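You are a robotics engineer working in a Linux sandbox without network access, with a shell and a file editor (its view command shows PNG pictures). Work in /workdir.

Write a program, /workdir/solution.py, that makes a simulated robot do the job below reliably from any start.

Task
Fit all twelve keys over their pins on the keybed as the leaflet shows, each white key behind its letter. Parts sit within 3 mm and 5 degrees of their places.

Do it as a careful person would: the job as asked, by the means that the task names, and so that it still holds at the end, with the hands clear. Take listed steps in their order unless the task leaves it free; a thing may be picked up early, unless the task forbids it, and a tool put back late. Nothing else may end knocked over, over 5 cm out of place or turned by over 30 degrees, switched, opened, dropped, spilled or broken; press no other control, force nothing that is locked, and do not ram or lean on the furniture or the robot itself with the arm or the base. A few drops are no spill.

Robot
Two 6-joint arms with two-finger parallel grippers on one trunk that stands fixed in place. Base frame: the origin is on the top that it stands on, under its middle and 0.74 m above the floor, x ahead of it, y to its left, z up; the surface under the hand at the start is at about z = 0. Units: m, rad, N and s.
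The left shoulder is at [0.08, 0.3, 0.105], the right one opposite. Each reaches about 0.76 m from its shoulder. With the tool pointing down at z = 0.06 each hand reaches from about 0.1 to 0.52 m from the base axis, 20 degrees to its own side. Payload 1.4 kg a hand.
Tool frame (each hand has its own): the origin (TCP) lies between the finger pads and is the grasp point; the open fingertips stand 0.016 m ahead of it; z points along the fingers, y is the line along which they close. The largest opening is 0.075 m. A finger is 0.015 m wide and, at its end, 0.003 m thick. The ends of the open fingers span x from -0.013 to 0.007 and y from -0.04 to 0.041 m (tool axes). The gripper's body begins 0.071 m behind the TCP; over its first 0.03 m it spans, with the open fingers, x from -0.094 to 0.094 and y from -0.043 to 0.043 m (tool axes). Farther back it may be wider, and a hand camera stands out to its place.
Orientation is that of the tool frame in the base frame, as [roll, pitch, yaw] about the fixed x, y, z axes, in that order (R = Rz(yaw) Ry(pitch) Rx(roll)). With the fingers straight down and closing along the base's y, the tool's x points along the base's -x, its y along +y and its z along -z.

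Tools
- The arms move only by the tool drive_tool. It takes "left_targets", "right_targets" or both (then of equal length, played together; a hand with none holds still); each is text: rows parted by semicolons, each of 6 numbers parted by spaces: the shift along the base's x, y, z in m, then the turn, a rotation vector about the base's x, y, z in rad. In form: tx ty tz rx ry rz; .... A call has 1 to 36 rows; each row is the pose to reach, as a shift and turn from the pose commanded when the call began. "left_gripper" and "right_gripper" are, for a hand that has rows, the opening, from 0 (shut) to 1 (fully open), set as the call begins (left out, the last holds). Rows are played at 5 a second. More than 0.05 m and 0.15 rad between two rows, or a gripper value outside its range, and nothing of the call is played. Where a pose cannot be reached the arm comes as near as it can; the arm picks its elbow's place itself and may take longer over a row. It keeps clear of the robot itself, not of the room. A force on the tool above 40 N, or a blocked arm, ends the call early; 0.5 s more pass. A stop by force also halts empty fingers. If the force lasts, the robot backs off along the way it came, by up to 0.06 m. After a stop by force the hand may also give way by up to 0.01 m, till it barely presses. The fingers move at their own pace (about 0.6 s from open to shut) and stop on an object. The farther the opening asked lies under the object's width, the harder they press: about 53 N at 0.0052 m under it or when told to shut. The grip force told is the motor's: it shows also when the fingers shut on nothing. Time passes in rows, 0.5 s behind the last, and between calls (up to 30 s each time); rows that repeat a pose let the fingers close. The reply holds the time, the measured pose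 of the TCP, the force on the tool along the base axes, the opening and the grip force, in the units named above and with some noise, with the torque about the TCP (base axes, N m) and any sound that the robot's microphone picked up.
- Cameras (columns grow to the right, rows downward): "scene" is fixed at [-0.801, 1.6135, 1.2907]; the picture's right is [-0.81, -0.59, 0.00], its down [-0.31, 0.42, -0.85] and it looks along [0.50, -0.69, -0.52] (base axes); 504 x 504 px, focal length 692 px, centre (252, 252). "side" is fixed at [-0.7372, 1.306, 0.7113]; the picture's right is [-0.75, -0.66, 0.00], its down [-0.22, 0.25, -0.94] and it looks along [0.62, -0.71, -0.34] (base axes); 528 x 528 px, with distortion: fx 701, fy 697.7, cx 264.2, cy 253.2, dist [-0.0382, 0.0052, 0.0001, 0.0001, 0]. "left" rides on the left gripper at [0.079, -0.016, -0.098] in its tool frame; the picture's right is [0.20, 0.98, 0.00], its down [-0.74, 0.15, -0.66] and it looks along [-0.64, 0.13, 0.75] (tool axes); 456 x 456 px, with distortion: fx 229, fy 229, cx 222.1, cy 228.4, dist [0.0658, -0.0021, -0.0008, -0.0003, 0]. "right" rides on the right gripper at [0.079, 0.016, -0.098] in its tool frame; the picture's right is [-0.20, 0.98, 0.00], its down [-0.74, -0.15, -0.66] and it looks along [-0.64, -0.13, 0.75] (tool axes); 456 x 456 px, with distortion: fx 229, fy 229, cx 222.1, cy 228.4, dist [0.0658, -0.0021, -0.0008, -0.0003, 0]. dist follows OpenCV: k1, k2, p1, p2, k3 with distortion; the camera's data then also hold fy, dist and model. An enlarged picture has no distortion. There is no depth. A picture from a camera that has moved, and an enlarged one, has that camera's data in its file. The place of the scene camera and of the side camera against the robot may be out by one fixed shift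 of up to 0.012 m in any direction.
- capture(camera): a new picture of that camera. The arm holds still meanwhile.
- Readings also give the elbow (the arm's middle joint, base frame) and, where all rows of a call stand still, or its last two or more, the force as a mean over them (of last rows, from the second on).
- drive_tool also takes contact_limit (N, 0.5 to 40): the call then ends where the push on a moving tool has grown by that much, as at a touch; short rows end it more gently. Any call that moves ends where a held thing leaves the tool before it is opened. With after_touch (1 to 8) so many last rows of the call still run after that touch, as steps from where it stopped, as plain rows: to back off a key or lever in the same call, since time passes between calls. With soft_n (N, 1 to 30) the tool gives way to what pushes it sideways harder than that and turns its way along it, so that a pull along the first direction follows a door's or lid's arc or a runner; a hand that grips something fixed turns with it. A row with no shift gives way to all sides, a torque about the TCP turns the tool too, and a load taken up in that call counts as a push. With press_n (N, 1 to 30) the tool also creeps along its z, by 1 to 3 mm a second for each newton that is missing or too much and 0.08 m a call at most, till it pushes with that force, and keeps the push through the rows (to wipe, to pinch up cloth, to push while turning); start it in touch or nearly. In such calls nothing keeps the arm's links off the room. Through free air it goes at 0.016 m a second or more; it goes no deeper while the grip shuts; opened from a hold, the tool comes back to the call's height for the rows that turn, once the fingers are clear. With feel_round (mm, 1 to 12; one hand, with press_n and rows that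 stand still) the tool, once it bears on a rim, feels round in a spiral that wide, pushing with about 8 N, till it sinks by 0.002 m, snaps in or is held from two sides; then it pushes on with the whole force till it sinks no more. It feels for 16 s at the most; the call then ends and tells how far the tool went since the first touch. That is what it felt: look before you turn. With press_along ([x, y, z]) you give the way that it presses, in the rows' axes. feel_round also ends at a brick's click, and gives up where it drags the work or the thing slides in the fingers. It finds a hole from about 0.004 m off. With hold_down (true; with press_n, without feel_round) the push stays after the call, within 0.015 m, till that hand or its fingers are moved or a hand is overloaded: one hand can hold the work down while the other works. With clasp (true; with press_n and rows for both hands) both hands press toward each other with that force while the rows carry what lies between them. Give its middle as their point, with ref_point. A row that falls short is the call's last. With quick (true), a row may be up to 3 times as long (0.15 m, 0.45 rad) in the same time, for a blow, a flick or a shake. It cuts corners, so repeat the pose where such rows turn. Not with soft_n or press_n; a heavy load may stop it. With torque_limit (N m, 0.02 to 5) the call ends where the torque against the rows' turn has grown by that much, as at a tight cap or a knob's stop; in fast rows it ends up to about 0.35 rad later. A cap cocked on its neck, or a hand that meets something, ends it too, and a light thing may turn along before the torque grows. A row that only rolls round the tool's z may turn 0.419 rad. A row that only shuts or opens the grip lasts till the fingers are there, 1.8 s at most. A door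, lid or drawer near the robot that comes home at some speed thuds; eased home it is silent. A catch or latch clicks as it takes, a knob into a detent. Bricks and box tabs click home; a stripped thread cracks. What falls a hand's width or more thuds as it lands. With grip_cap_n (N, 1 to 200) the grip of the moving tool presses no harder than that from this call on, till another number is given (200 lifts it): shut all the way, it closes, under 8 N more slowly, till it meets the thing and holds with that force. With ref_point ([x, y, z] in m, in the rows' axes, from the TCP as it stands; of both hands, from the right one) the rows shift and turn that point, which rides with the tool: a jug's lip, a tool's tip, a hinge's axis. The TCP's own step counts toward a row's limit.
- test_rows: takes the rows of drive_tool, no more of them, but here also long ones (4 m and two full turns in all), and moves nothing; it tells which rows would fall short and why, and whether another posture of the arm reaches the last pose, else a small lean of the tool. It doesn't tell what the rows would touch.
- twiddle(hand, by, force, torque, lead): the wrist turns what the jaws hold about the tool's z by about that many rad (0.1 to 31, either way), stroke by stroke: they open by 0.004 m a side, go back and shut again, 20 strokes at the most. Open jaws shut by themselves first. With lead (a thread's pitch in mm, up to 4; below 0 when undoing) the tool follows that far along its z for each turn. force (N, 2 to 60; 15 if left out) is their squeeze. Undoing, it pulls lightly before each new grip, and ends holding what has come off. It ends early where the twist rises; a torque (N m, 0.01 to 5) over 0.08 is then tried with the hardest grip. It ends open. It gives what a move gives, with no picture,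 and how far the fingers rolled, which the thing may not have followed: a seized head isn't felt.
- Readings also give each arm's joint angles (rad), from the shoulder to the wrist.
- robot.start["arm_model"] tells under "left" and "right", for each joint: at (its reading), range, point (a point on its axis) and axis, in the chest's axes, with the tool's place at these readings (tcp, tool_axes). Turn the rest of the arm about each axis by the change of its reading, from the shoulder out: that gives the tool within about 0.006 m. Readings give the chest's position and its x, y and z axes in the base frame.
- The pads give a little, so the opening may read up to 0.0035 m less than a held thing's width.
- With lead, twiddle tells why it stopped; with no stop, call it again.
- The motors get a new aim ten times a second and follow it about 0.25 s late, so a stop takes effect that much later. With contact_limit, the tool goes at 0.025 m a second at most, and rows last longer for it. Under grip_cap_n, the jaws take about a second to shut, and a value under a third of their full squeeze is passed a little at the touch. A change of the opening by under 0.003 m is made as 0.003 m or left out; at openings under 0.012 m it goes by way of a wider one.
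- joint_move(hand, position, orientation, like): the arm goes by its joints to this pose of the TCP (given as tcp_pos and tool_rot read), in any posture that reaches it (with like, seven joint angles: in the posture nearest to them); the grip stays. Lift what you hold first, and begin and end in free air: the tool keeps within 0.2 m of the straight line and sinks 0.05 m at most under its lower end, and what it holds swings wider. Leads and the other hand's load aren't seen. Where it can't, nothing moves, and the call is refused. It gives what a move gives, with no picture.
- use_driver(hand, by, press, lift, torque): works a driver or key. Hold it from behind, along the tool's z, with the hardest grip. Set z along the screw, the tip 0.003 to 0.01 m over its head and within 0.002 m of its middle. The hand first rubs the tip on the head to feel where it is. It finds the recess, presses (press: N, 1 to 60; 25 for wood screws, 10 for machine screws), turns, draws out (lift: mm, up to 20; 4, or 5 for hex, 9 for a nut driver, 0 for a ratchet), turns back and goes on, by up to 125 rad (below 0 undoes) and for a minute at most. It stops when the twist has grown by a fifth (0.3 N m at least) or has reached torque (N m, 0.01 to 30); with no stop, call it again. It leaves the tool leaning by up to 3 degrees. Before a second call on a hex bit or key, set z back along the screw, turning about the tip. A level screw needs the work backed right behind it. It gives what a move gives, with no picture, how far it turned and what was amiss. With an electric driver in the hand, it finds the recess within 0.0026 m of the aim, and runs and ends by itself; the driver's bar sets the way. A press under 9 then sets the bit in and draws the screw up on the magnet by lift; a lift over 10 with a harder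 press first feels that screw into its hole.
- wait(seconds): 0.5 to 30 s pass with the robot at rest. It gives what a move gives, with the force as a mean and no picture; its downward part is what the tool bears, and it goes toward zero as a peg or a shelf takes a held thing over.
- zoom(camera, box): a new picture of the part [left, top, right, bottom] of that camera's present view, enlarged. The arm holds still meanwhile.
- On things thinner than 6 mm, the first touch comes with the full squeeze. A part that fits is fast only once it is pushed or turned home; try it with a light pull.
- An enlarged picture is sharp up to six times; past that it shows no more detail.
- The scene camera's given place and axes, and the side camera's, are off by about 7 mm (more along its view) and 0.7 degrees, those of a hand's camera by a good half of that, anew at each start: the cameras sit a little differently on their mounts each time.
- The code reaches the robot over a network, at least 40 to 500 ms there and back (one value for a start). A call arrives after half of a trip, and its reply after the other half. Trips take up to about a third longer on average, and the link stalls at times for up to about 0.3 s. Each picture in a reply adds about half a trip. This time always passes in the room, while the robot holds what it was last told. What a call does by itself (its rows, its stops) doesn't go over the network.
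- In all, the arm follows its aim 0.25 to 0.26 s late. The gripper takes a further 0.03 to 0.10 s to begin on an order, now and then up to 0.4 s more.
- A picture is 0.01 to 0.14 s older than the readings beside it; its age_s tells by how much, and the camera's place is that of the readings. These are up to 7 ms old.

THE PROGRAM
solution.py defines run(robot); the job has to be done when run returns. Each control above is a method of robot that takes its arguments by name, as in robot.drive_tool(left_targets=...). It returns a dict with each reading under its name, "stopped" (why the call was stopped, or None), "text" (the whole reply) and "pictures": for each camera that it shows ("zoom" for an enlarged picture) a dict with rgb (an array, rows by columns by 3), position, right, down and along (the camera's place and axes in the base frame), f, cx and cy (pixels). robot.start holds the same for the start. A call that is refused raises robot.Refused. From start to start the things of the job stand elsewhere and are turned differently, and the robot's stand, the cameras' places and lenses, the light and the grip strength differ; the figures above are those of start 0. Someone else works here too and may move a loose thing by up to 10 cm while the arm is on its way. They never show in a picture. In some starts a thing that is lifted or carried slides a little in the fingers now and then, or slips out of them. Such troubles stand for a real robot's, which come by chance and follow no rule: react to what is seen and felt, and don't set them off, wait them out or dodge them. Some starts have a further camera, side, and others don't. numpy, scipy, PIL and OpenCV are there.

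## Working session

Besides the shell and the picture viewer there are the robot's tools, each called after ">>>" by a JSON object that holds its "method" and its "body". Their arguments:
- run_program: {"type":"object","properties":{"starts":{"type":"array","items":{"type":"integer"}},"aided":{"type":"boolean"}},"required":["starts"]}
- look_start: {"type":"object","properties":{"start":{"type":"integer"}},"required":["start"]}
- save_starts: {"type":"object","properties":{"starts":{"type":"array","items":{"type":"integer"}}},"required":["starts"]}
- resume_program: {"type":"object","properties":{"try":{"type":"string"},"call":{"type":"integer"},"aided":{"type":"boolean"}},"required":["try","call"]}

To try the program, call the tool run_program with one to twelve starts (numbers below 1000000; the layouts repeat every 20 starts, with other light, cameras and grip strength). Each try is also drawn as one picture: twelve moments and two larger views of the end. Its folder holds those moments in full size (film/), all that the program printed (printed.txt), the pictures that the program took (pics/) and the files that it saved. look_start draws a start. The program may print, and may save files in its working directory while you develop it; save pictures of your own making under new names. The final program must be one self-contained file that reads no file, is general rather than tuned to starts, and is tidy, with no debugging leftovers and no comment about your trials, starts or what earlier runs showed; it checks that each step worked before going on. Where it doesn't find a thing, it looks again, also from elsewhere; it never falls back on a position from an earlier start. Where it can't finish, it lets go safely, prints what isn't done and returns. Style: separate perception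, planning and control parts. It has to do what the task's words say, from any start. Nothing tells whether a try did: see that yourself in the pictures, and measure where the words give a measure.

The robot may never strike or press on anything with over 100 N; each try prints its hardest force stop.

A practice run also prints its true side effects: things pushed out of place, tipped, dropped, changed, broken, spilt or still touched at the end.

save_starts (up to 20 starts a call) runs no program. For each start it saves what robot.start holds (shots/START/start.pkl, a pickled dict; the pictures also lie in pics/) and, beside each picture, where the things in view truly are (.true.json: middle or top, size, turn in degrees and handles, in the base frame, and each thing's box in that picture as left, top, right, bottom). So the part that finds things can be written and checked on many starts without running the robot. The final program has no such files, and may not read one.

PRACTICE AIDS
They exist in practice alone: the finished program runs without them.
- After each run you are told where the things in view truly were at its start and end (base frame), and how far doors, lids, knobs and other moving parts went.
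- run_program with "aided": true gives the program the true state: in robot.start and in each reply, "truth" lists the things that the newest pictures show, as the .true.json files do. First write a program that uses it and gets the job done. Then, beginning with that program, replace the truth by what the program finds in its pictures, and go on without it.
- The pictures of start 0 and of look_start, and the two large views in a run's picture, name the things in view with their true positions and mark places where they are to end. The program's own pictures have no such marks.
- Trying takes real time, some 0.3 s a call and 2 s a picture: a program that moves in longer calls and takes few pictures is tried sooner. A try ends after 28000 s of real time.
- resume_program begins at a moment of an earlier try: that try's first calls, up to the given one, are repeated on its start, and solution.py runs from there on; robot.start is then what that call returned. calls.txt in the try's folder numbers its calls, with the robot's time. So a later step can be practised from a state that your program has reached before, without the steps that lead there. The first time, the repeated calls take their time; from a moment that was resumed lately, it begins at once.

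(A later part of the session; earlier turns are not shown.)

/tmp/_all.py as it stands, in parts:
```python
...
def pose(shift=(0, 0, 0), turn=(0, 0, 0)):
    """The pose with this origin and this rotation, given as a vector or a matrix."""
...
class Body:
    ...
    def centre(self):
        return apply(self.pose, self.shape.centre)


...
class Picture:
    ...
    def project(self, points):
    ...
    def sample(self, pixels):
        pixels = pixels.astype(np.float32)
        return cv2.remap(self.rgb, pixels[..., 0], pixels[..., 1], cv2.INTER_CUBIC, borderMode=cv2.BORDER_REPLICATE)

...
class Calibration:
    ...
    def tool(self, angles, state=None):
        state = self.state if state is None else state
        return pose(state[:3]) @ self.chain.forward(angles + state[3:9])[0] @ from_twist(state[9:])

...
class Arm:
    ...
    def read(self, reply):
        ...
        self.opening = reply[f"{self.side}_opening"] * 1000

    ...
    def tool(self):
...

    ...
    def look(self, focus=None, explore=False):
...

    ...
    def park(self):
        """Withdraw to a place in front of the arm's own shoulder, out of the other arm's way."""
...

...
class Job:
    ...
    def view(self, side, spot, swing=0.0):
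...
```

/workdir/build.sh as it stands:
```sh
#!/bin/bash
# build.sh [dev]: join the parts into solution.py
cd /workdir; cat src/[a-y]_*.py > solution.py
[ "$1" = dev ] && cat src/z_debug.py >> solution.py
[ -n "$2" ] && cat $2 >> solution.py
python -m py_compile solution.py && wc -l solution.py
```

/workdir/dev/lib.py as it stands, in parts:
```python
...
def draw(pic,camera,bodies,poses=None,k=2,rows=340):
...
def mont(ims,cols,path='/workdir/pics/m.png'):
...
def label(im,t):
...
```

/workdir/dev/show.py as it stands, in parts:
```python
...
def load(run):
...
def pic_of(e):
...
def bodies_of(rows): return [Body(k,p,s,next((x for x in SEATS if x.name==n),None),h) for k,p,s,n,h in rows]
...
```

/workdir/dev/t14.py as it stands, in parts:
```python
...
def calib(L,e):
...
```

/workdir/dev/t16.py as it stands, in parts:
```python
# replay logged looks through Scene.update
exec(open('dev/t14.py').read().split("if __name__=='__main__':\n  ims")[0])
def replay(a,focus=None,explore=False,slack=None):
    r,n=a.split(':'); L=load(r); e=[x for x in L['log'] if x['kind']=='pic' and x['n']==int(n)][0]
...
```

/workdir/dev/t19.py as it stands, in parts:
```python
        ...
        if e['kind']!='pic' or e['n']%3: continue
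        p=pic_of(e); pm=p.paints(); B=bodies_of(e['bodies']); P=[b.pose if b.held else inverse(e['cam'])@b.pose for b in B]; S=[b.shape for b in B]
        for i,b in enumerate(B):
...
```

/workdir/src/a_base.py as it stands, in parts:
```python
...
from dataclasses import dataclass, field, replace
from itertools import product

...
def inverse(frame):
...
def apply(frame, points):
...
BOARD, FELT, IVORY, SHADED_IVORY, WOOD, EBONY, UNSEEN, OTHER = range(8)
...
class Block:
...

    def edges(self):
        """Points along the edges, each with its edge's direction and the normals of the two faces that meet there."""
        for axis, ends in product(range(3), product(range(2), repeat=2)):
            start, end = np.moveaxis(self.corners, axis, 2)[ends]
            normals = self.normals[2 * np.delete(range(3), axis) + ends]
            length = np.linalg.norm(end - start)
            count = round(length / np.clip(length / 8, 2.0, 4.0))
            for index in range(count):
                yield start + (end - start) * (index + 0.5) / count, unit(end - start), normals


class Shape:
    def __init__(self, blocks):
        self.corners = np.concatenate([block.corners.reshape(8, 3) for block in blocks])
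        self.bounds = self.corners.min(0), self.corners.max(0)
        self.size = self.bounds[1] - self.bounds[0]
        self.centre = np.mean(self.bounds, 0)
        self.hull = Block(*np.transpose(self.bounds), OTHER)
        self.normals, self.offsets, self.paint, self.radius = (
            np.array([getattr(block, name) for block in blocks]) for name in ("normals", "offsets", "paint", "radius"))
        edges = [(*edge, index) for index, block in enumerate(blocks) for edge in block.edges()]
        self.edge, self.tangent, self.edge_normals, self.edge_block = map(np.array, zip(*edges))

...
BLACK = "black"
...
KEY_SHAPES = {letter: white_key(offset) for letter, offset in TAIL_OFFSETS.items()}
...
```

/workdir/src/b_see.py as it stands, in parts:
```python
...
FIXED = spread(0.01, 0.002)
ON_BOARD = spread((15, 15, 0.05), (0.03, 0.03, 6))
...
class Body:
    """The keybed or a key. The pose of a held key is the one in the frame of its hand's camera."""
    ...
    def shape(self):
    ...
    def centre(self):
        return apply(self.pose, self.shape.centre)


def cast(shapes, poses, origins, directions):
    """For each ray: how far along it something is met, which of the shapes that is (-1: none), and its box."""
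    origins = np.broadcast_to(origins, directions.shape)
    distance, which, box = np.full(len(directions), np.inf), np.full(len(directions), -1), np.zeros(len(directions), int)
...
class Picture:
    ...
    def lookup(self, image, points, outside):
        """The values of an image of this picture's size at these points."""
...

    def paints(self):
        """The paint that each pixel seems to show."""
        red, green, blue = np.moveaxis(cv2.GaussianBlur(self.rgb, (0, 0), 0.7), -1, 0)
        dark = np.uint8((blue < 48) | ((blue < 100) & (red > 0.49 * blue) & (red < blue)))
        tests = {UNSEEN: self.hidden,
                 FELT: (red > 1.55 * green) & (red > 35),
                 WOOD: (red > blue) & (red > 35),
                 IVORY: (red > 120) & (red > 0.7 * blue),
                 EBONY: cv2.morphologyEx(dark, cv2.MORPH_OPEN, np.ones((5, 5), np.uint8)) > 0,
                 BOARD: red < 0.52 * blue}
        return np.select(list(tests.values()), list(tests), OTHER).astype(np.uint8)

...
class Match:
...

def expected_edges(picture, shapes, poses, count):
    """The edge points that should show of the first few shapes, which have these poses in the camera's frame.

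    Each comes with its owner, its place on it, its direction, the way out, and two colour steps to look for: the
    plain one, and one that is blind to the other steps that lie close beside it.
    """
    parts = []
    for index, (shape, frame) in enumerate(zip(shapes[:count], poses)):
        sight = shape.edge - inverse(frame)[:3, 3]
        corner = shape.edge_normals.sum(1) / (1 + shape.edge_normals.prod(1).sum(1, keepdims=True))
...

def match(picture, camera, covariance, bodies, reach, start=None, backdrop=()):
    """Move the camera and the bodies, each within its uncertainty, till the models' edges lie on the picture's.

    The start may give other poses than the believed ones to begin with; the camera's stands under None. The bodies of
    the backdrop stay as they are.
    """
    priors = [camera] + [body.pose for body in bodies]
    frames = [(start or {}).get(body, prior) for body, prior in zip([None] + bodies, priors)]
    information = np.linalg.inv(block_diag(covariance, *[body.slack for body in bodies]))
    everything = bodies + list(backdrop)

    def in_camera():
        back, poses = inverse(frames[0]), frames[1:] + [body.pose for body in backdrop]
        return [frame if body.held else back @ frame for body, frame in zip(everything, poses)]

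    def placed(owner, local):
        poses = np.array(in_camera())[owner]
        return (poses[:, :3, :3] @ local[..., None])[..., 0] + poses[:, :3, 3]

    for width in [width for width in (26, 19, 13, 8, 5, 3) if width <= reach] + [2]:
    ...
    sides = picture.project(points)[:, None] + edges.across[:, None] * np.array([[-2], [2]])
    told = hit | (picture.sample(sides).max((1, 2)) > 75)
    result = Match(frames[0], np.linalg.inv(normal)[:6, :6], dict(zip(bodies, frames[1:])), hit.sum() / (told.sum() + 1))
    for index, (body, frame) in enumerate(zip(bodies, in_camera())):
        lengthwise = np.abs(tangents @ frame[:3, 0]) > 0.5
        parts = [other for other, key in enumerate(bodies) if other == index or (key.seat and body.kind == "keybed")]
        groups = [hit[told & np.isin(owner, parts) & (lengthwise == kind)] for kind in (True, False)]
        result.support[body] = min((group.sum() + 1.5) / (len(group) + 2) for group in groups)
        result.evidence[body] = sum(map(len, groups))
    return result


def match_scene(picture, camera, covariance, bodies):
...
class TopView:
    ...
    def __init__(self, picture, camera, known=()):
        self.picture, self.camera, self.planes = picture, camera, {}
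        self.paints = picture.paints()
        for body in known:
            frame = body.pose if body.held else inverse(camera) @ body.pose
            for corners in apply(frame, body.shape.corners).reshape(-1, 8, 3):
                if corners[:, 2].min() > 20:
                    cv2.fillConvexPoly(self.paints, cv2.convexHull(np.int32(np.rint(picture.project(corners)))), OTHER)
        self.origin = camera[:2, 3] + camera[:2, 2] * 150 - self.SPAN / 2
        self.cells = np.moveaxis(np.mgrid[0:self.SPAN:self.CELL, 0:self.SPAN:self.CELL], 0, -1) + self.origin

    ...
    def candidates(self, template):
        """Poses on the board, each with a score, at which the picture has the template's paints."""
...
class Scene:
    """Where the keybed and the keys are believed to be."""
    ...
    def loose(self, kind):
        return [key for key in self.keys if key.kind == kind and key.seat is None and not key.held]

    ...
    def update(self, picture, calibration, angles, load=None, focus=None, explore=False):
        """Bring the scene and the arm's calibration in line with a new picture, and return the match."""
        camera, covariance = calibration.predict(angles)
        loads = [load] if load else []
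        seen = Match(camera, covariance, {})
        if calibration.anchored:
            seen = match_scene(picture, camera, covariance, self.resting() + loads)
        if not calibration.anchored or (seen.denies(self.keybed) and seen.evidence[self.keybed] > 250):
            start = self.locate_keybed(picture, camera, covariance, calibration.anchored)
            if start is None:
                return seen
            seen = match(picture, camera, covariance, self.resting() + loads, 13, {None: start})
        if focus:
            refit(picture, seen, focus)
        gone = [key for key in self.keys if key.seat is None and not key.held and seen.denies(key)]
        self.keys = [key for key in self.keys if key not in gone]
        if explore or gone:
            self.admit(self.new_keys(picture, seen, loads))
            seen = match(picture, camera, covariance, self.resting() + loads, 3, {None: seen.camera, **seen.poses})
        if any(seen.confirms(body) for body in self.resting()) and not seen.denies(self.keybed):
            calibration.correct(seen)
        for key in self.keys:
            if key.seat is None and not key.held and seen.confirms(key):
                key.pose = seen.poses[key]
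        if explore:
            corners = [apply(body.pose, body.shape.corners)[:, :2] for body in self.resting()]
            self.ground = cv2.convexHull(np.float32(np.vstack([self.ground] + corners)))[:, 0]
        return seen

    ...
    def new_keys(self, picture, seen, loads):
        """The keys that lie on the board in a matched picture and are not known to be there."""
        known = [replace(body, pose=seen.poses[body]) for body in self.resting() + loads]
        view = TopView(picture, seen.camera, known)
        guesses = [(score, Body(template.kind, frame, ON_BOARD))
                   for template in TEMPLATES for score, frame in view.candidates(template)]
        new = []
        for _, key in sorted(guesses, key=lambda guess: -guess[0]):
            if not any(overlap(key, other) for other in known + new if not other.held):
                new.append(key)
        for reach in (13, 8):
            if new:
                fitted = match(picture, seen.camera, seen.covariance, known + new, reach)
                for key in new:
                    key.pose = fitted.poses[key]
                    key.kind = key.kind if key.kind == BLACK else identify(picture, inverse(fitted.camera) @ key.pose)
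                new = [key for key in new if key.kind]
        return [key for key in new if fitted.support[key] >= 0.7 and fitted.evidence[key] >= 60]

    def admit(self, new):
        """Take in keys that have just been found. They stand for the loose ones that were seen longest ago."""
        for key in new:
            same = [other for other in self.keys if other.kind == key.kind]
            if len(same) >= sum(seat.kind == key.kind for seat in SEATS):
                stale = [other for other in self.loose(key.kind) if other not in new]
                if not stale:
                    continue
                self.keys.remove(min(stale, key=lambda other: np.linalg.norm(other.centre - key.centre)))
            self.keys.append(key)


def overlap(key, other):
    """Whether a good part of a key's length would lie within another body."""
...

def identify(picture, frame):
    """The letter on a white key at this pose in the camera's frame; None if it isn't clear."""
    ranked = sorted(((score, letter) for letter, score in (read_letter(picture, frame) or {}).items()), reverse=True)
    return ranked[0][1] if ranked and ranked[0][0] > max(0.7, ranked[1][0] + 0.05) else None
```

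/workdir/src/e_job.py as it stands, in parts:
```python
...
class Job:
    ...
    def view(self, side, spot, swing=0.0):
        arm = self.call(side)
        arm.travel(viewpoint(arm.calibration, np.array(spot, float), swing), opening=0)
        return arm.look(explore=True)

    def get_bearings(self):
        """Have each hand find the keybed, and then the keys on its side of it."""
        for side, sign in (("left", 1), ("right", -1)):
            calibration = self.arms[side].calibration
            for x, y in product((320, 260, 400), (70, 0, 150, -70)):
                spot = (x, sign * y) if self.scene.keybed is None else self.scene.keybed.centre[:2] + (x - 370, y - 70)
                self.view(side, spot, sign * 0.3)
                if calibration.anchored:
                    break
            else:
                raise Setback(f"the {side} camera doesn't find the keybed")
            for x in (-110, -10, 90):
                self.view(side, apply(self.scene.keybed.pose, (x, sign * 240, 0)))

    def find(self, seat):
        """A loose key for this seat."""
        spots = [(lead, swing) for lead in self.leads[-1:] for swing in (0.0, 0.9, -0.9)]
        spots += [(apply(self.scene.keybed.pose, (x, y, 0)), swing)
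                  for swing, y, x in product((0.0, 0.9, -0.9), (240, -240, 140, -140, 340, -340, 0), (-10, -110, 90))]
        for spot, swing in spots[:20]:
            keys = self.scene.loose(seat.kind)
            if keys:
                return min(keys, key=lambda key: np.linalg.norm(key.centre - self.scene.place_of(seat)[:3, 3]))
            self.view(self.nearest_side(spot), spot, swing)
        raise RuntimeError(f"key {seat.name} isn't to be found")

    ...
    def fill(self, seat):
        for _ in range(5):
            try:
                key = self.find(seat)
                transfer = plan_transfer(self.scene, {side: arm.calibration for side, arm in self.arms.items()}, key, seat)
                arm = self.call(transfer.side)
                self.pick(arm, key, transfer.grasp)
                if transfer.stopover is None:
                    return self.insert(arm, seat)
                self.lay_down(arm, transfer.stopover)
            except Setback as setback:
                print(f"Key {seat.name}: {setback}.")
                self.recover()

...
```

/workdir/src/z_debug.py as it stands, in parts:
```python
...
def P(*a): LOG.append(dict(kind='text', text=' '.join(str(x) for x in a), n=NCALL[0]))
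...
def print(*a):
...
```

```bash
cd /workdir && cp -r src /tmp/src_014 && python - <<'E'
import re
p='src/b_see.py'; s=open(p).read()
s=s.replace('''    def paints(self):
        """The paint''','''    @cached_property
    def paints(self):
        """The paint''')
s=s.replace("self.paints = picture.paints()","self.paints = picture.paints.copy()")
s=s.replace('''def match(picture, camera''','''def cover_shown(picture, shapes, poses, index):
    """The share of a key's ivory or ebony that doesn't clearly have another paint in the picture."""
    points = apply(poses[index], shapes[index].cover)
    _, which, block = cast(shapes, poses, np.zeros(3), points)
    expected, seen = shapes[index].paint[block], picture.lookup(picture.paints, points, UNSEEN)
    told = (which == index) & np.isin(expected, (IVORY, EBONY)) & (seen != UNSEEN)
    return 1 - (told & (seen != expected) & np.isin(seen, (BOARD, IVORY, WOOD))).sum() / (told.sum() + 3)


def match(picture, camera''',1)
s=s.replace('''        result.evidence[body] = sum(map(len, groups))
''','''        result.evidence[body] = sum(map(len, groups))
        if body.loose and result.evidence[body]:
            result.support[body] = min(result.support[body], cover_shown(picture, shapes, in_camera(), index))
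''')
s=s.replace('''    everything = bodies + list(backdrop)
''','''    everything = bodies + list(backdrop)
    shapes = [body.shape for body in everything]
''')
s=s.replace('''expected_edges(
            picture, [body.shape for body in everything], in_camera(), len(bodies))''','''expected_edges(picture, shapes, in_camera(), len(bodies))''')
s=s.replace('''        return apply(self.pose, self.shape.centre)
''','''        return apply(self.pose, self.shape.centre)

    @property
    def loose(self):
        return self.kind in KEY_SHAPES and not self.seat and not self.held
''')
s=s.replace("key.kind == kind and key.seat is None and not key.held]","key.kind == kind and key.loose]")
s=s.replace("key.seat is None and not key.held and","key.loose and")
a=s.index("        guesses = [(score, Body("); b=s.index("    def admit")
s=s[:a]+'''        guesses = [(score, Body(template.kind, frame, ON_BOARD))
                   for template in TEMPLATES for score, frame in view.candidates(template)]
        new = []
        for _, key in sorted(guesses, key=lambda guess: -guess[0])[:30]:
            if not any(overlap(key, other) for other in known + new if not other.held):
                new += [key] * recognise(picture, seen.camera, key, known + new)
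        return new

'''+s[b:]
s=s.replace('''def identify(picture, frame):''','''def recognise(picture, camera, key, backdrop):
    """Fit a guessed key to the picture and read its letter; tell whether it is clearly there."""
    for reach in (13, 8):
        seen = match(picture, camera, FIXED, [key], reach, backdrop=backdrop)
        key.pose = seen.poses[key]
        key.kind = key.kind if key.kind == BLACK else identify(picture, inverse(camera) @ key.pose)
        if not key.kind:
            return False
    return bool(seen.support.get(key, 0) >= 0.75 and seen.evidence[key] >= 60)


def identify(picture, frame):''')
open(p,'w').write(s)
p='src/a_base.py'; s=open(p).read()
s=s.replace("from itertools import product","from functools import cached_property\nfrom itertools import product")
s=s.replace('''        edges = [(*edge, index)''','''        self.cover = np.concatenate([block.ridge() for block in blocks if block.paint in (IVORY, EBONY)])
        edges = [(*edge, index)''')
s=s.replace('''    def edges(self):''','''    def ridge(self):
        """Points along the middle of the top, a little inside."""
        bottom, top = self.corners.mean(1).transpose(1, 0, 2)
        front, rear = top + 0.15 * (bottom - top)
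        return np.linspace(front, rear, round((rear[0] - front[0]) / 5))[1:-1]

    def edges(self):''')
open(p,'w').write(s)
E
sed -i 's/p.paints()/p.paints/' dev/*.py
EXPLORE=1 python dev/t16.py 014_start13:5 014_start13:94 014_start14:5 014_start20:9 014_start20:11 014_start20:25 013_start0:18 014_start6:80 014_start15:141
```

```text
014_start13:5 2.1s 0.99 ke:259/0.98 +bl:136/0.99 +E:213/0.96 +A:186/0.99 +C:147/0.99 
014_start13:94 1.1s 0.99 ke:452/0.99 bl:129/0.92 A:210/0.99 C:121/0.98 bl:28/0.97 G:44/0.96 D:104/0.97 +E:214/0.99 
014_start14:5 1.4s 0.99 ke:176/0.97 +A:208/0.99 +bl:129/0.94 +C:175/0.99 +bl:62/0.98 
014_start20:9 2.0s 1.00 ke:141/0.99 bl:89/0.98 
014_start20:11 1.4s 1.00 ke:92/0.98 bl:103/0.99 A:210/0.99 bl:29/0.79 +C:206/0.99 
014_start20:25 0.5s 0.95 ke:96/0.98 bl:113/0.99 A:210/0.98 bl:31/0.81 bl:131/0.41 G:155/0.99 
013_start0:18 1.1s 1.00 ke:195/0.99 bl:105/0.99 D:119/0.98 F:205/0.99 +bl:108/0.99 
014_start6:80 0.6s 0.97 ke:275/0.98 bl:41/0.98 bl:73/0.73 B:223/0.98 bl:146/0.85 F:92/0.98 +D:235/0.95 
014_start15:141 0.9s 0.98 bl:54/0.82 +G:204/0.99 
```

```bash
cd /workdir && cat > /tmp/d.py <<'E'
exec(open('dev/t16.py').read().split("if __name__=='__main__':\n    mont")[0])
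_r=recognise
def recognise(p,c,k,b):
    k0=k.kind; r=_r(p,c,k,b); m=match(p,c,FIXED,[k],3,backdrop=b) if k.kind else None; print(k0,k.kind,k.pose[:2,3],r,m and (m.support.get(k),m.evidence.get(k))); return r
for a in sys.argv[1:]: replay(a,None,True)
E
python /tmp/d.py 014_start20:9 014_start20:11
```

```text
D A [323.39 451.62] False (np.float64(0.6639344262295082), 192)
black black [269.08 401.42] False (np.float64(0.6020408163265306), 116)
E A [323.38 451.62] False (np.float64(0.6639344262295082), 192)
C A [323.39 451.62] False (np.float64(0.6639344262295082), 192)
E E [211.81 449.33] False (np.float64(0.7053571428571429), 198)
D E [211.86 450.5 ] False (np.float64(0.646551724137931), 201)
C E [212.07 451.23] False (np.float64(0.46785714285714286), 187)
black black [385.05 403.64] False (np.float64(0.5), 88)
C None [378.32 452.77] False None
E None [389.44 452.86] False None
D None [384.45 452.79] False None
black black [268.93 418.8 ] False (np.float64(0.1527777777777778), 96)
C None [325.22 469.46] False None
D None [323.31 466.88] False None
C None [379.33 466.84] False None
black black [270.65 285.48] False (np.float64(0.6375), 105)
D None [319.43 455.71] False None
E None [390.11 463.12] False None
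black black [412.26 436.93] False (np.float64(0.3055555555555556), 52)
014_start20:9 1.8s 1.00 ke:141/0.99 bl:89/0.98 
D C [378.55 452.8 ] True (np.float64(0.9912280701754386), 206)
D None [520.61 170.52] False None
E None [521.42 154.19] False None
D None [518.53 216.93] False None
E None [516.95 215.58] False None
C None [487.68 454.75] False None
C None [518.2 219.7] False None
D None [489.29 454.99] False None
C None [516.42 170.  ] False None
E None [522.31 170.3 ] False None
D None [518.76 191.3 ] False None
C None [530.7  200.75] False None
E None [517.86 197.84] False None
E None [489.2  455.02] False None
C None [621.31 337.51] False None
E None [618.3  339.38] False None
D None [633.72 341.69] False None
014_start20:11 1.4s 1.00 ke:92/0.98 bl:103/0.99 A:210/0.99 bl:29/0.79 +C:206/0.99 
```

```bash
cd /workdir && python - <<'E'
p='src/b_see.py'; s=open(p).read()
s=s.replace("new += [key] * recognise(picture, seen.camera, key, known + new)","new += [key] * recognise(picture, seen, key, known + new)")
a=s.index("def recognise"); b=s.index("def identify")
s=s[:a]+'''def recognise(picture, seen, key, backdrop):
    """Fit a guessed key to a matched picture and read its letter; tell whether it is clearly there."""
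    for reach in (13, 8):
        fitted = match(picture, seen.camera, seen.covariance, [key], reach, backdrop=backdrop)
        key.pose = fitted.poses[key]
        key.kind = key.kind if key.kind == BLACK else identify(picture, inverse(fitted.camera) @ key.pose)
        if not key.kind:
            return False
    return bool(fitted.support.get(key, 0) >= 0.75 and fitted.evidence[key] >= 60)


'''+s[b:]
s=s.replace("return 1 - (told & (seen != expected) & np.isin(seen, (BOARD, IVORY, WOOD))).sum() / (told.sum() + 3)","wrong = told & (seen != expected) & np.isin(seen, (BOARD, IVORY, WOOD))\n    return 1 - wrong.sum() / (told.sum() + 1)")
open(p,'w').write(s)
E
EXPLORE=1 python dev/t16.py 014_start13:5 014_start14:5 014_start20:9 014_start20:11 014_start20:25 014_start20:27 013_start0:18 014_start6:80 014_start15:141
cat > dev/t20.py <<'E'
# replay all exploring looks of the first survey with the present code, from an empty list of keys
exec(open('dev/t14.py').read().split("if __name__=='__main__':\n  ims")[0])
for r in sys.argv[1:]:
    L=load(r); first=[e['n'] for e in L['log'] if e['kind']=='snap'][0]; sc=Scene(); t=time.time(); low=[]
    for e in L['log']:
        if e['kind']=='pic' and e['n']<=first and e['bodies']:
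            sc.keybed=bodies_of(e['bodies'])[0]; c=calib(L,e)
            m=sc.update(pic_of(e),c,e['angles'],None,None,True); low+=['%d:%s%d/%.2f'%(e['n'],b.kind[:2],m.evidence[b],m.support[b]) for b in m.support if m.evidence[b]>40 and m.support[b]<.8]
    print(r,'%.0fs'%(time.time()-t),len(sc.keys),''.join(sorted(k.kind[0] for k in sc.keys)),low)
E
python dev/t20.py $(ls runs | grep -E '^01[34]')
```

```text
014_start13:5 2.1s 0.99 ke:259/0.98 +bl:136/0.99 +E:213/0.96 +A:186/0.99 +C:147/0.99 
014_start14:5 1.4s 0.99 ke:176/0.97 +A:208/0.99 +bl:129/0.94 +C:175/0.99 +bl:62/0.98 
014_start20:9 1.8s 1.00 ke:141/0.99 bl:88/0.98 +A:193/0.99 +bl:117/0.99 +E:202/0.96 
014_start20:11 1.8s 1.00 ke:92/0.98 bl:103/0.99 A:210/0.99 bl:29/0.79 +C:206/0.99 
014_start20:25 1.1s 1.00 ke:96/0.98 bl:113/0.99 A:210/0.98 bl:31/0.81 G:155/0.99 +C:206/0.99 
014_start20:27 1.3s 1.00 ke:136/0.99 bl:90/0.98 A:195/0.99 bl:103/0.99 E:197/0.97 G:99/0.98 
013_start0:18 1.1s 1.00 ke:195/0.99 bl:105/0.99 D:119/0.98 F:205/0.99 +bl:108/0.99 
014_start6:80 0.7s 0.97 ke:275/0.98 bl:41/0.98 bl:73/0.77 B:223/0.98 bl:146/0.84 F:92/0.98 +D:235/0.95 
014_start15:141 1.1s 0.98 bl:54/0.82 +G:204/0.99 
013_start0 15s 12 ABCDEFGbbbbb []
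013_start1 13s 12 ABCDEFGbbbbb []
013_start10 10s 12 ABCDEFGbbbbb []
013_start9 12s 11 ABCDEFGbbbb ['14:bl60/0.62', '16:bl113/0.60']
014_start11 9s 12 ABCDEFGbbbbb []
014_start12 9s 11 ABCDFGbbbbb ['7:bl119/0.50', '9:bl118/0.53', '14:bl60/0.53']
014_start13 10s 12 ABCDEFGbbbbb []
014_start14 8s 11 ABCDFGbbbbb []
014_start15 9s 12 ABCDEFGbbbbb []
014_start16 11s 11 ABCDFGbbbbb []
014_start20 11s 12 ABCDEFGbbbbb []
014_start6 13s 12 ABCDEFGbbbbb []
```

```bash
cd /workdir && cat > /tmp/d.py <<'E'
exec(open('dev/t16.py').read().split("if __name__=='__main__':\n    mont")[0])
ims=[]
for a in sys.argv[1:]:
    r,n=a.split(':'); L=load(r); e=[x for x in L['log'] if x['kind']=='pic' and x['n']==int(n)][0]
    p=pic_of(e); B=bodies_of(e['bodies']); P=[b.pose if b.held else inverse(e['cam'])@b.pose for b in B]; S=[b.shape for b in B]
    for i,b in enumerate(B):
        if b.kind==BLACK and cover_shown(p,S,P,i)<.85:
            pts=apply(P[i],S[i].cover); print(a,b.centre.round(),p.lookup(p.paints,pts,UNSEEN),p.sample(p.project(pts)[None])[0][::4].round().ravel())
    ims.append(label(draw(p,e['cam'],[],k=1.35),a))
mont(ims,3)
E
python /tmp/d.py 013_start9:16 014_start12:7 014_start12:9 014_start20:9 014_start20:11 014_start20:25
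```

```text
013_start9:16 [ 392. -157.   16.] [5 5 5 5 5 0 5 0 7 0 0 0 5 0] [28. 37. 54. 29. 39. 56. 29. 36. 55. 33. 43. 63.]
014_start12:7 [450. 290.  16.] [6 6 6 6 6 0 0 0 0 0 5 5 5 5] [40. 48. 64. 26. 36. 51. 23. 33. 50. 20. 29. 44.]
014_start12:9 [450. 290.  16.] [0 0 0 0 5 5 5 5 5 5 5 0 0 0] [26. 35. 54. 21. 28. 45. 15. 24. 34. 29. 39. 54.]
014_start20:9 [384. 346.  16.] [6 6 6 5 0 5 5 5 0 0 0 0 0 0] [47. 55. 65. 26. 38. 54. 24. 36. 53. 30. 44. 66.]
014_start20:11 [385. 346.  16.] [2 2 2 2 2 2 2 2 2 2 2 7 2 7] [199. 229. 257. 169. 194. 216. 161. 184. 206. 156. 180. 201.]
014_start20:25 [384. 346.  16.] [2 2 2 2 2 2 2 7 7 7 2 2 7 2] [197. 226. 256. 179. 202. 228. 145. 166. 186. 142. 162. 185.]
```

View /workdir/pics/m.png

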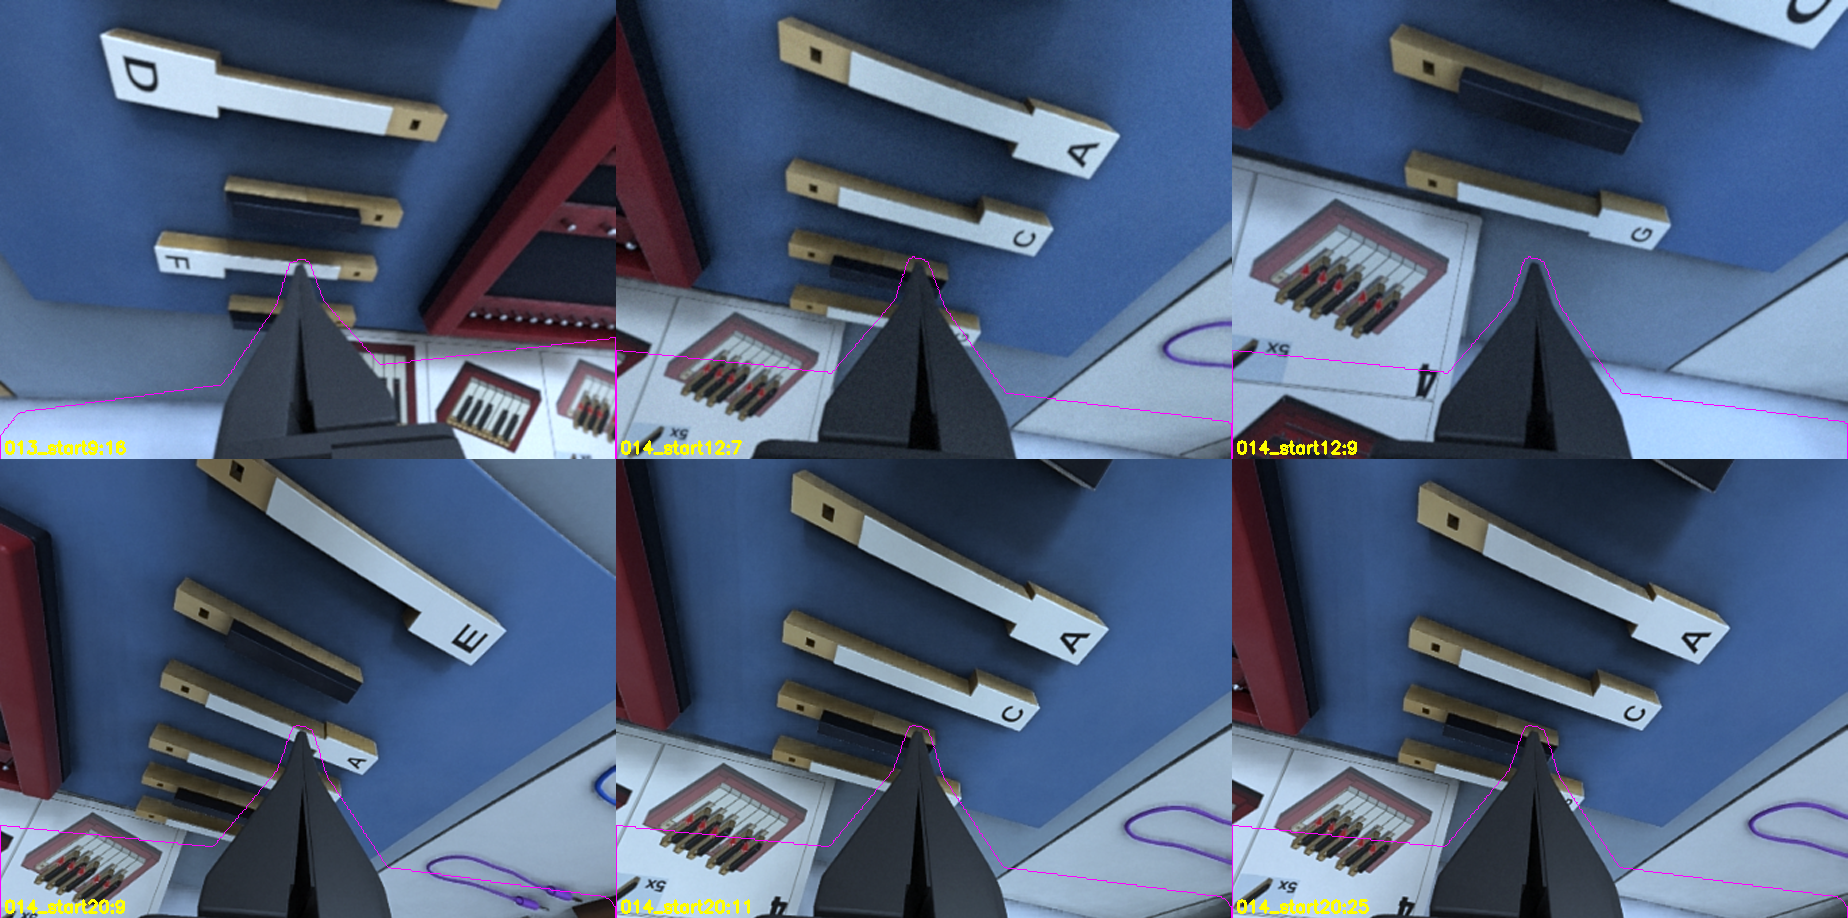

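```bash
cd /workdir && python - <<'E'
p='src/b_see.py'; s=open(p).read()
s=s.replace("wrong = told & (seen != expected) & np.isin(seen, (BOARD, IVORY, WOOD))","wrong = told & np.where(expected == EBONY, np.isin(seen, (IVORY, WOOD)), np.isin(seen, (BOARD, WOOD)))")
s=s.replace("(blue < 48) |","(blue < 56) |")
open(p,'w').write(s)
E
python dev/t20.py $(ls runs | grep -E '^01[34]')
```

```text
013_start0 12s 12 ABCDEFGbbbbb []
013_start1 10s 12 ABCDEFGbbbbb []
013_start10 11s 12 ABCDEFGbbbbb []
013_start9 10s 12 ABCDEFGbbbbb []
014_start11 9s 12 ABCDEFGbbbbb []
014_start12 9s 11 ABCDFGbbbbb ['14:bl60/0.53']
014_start13 9s 12 ABCDEFGbbbbb []
014_start14 8s 11 ABCDFGbbbbb []
014_start15 9s 12 ABCDEFGbbbbb []
014_start16 11s 11 ABCDFGbbbbb []
014_start20 9s 12 ABCDEFGbbbbb ['7:bl52/0.77', '7:bl43/0.75']
014_start6 10s 12 ABCDEFGbbbbb []
```

```bash
cd /workdir && python - <<'E'
p='src/e_job.py'; s=open(p).read()
s=s.replace("for x in (-110, -10, 90):","for x in (-150, -70, 10, 90):")
s=s.replace('''                arm.look(explore=True)
                self.view(arm.side, arm.tool[:3, 3])
                arm.park()
                raise RuntimeError("dropped")
''','''                arm.look(explore=True)
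''')
s=s.replace("for spot, swing in spots[:20]:","for spot, swing in spots[:9]:")
s=s.replace("for _ in range(5):\n            try:","for _ in range(8):\n            try:")
open(p,'w').write(s)
E
./build.sh dev
```

```text
1446 solution.py
```

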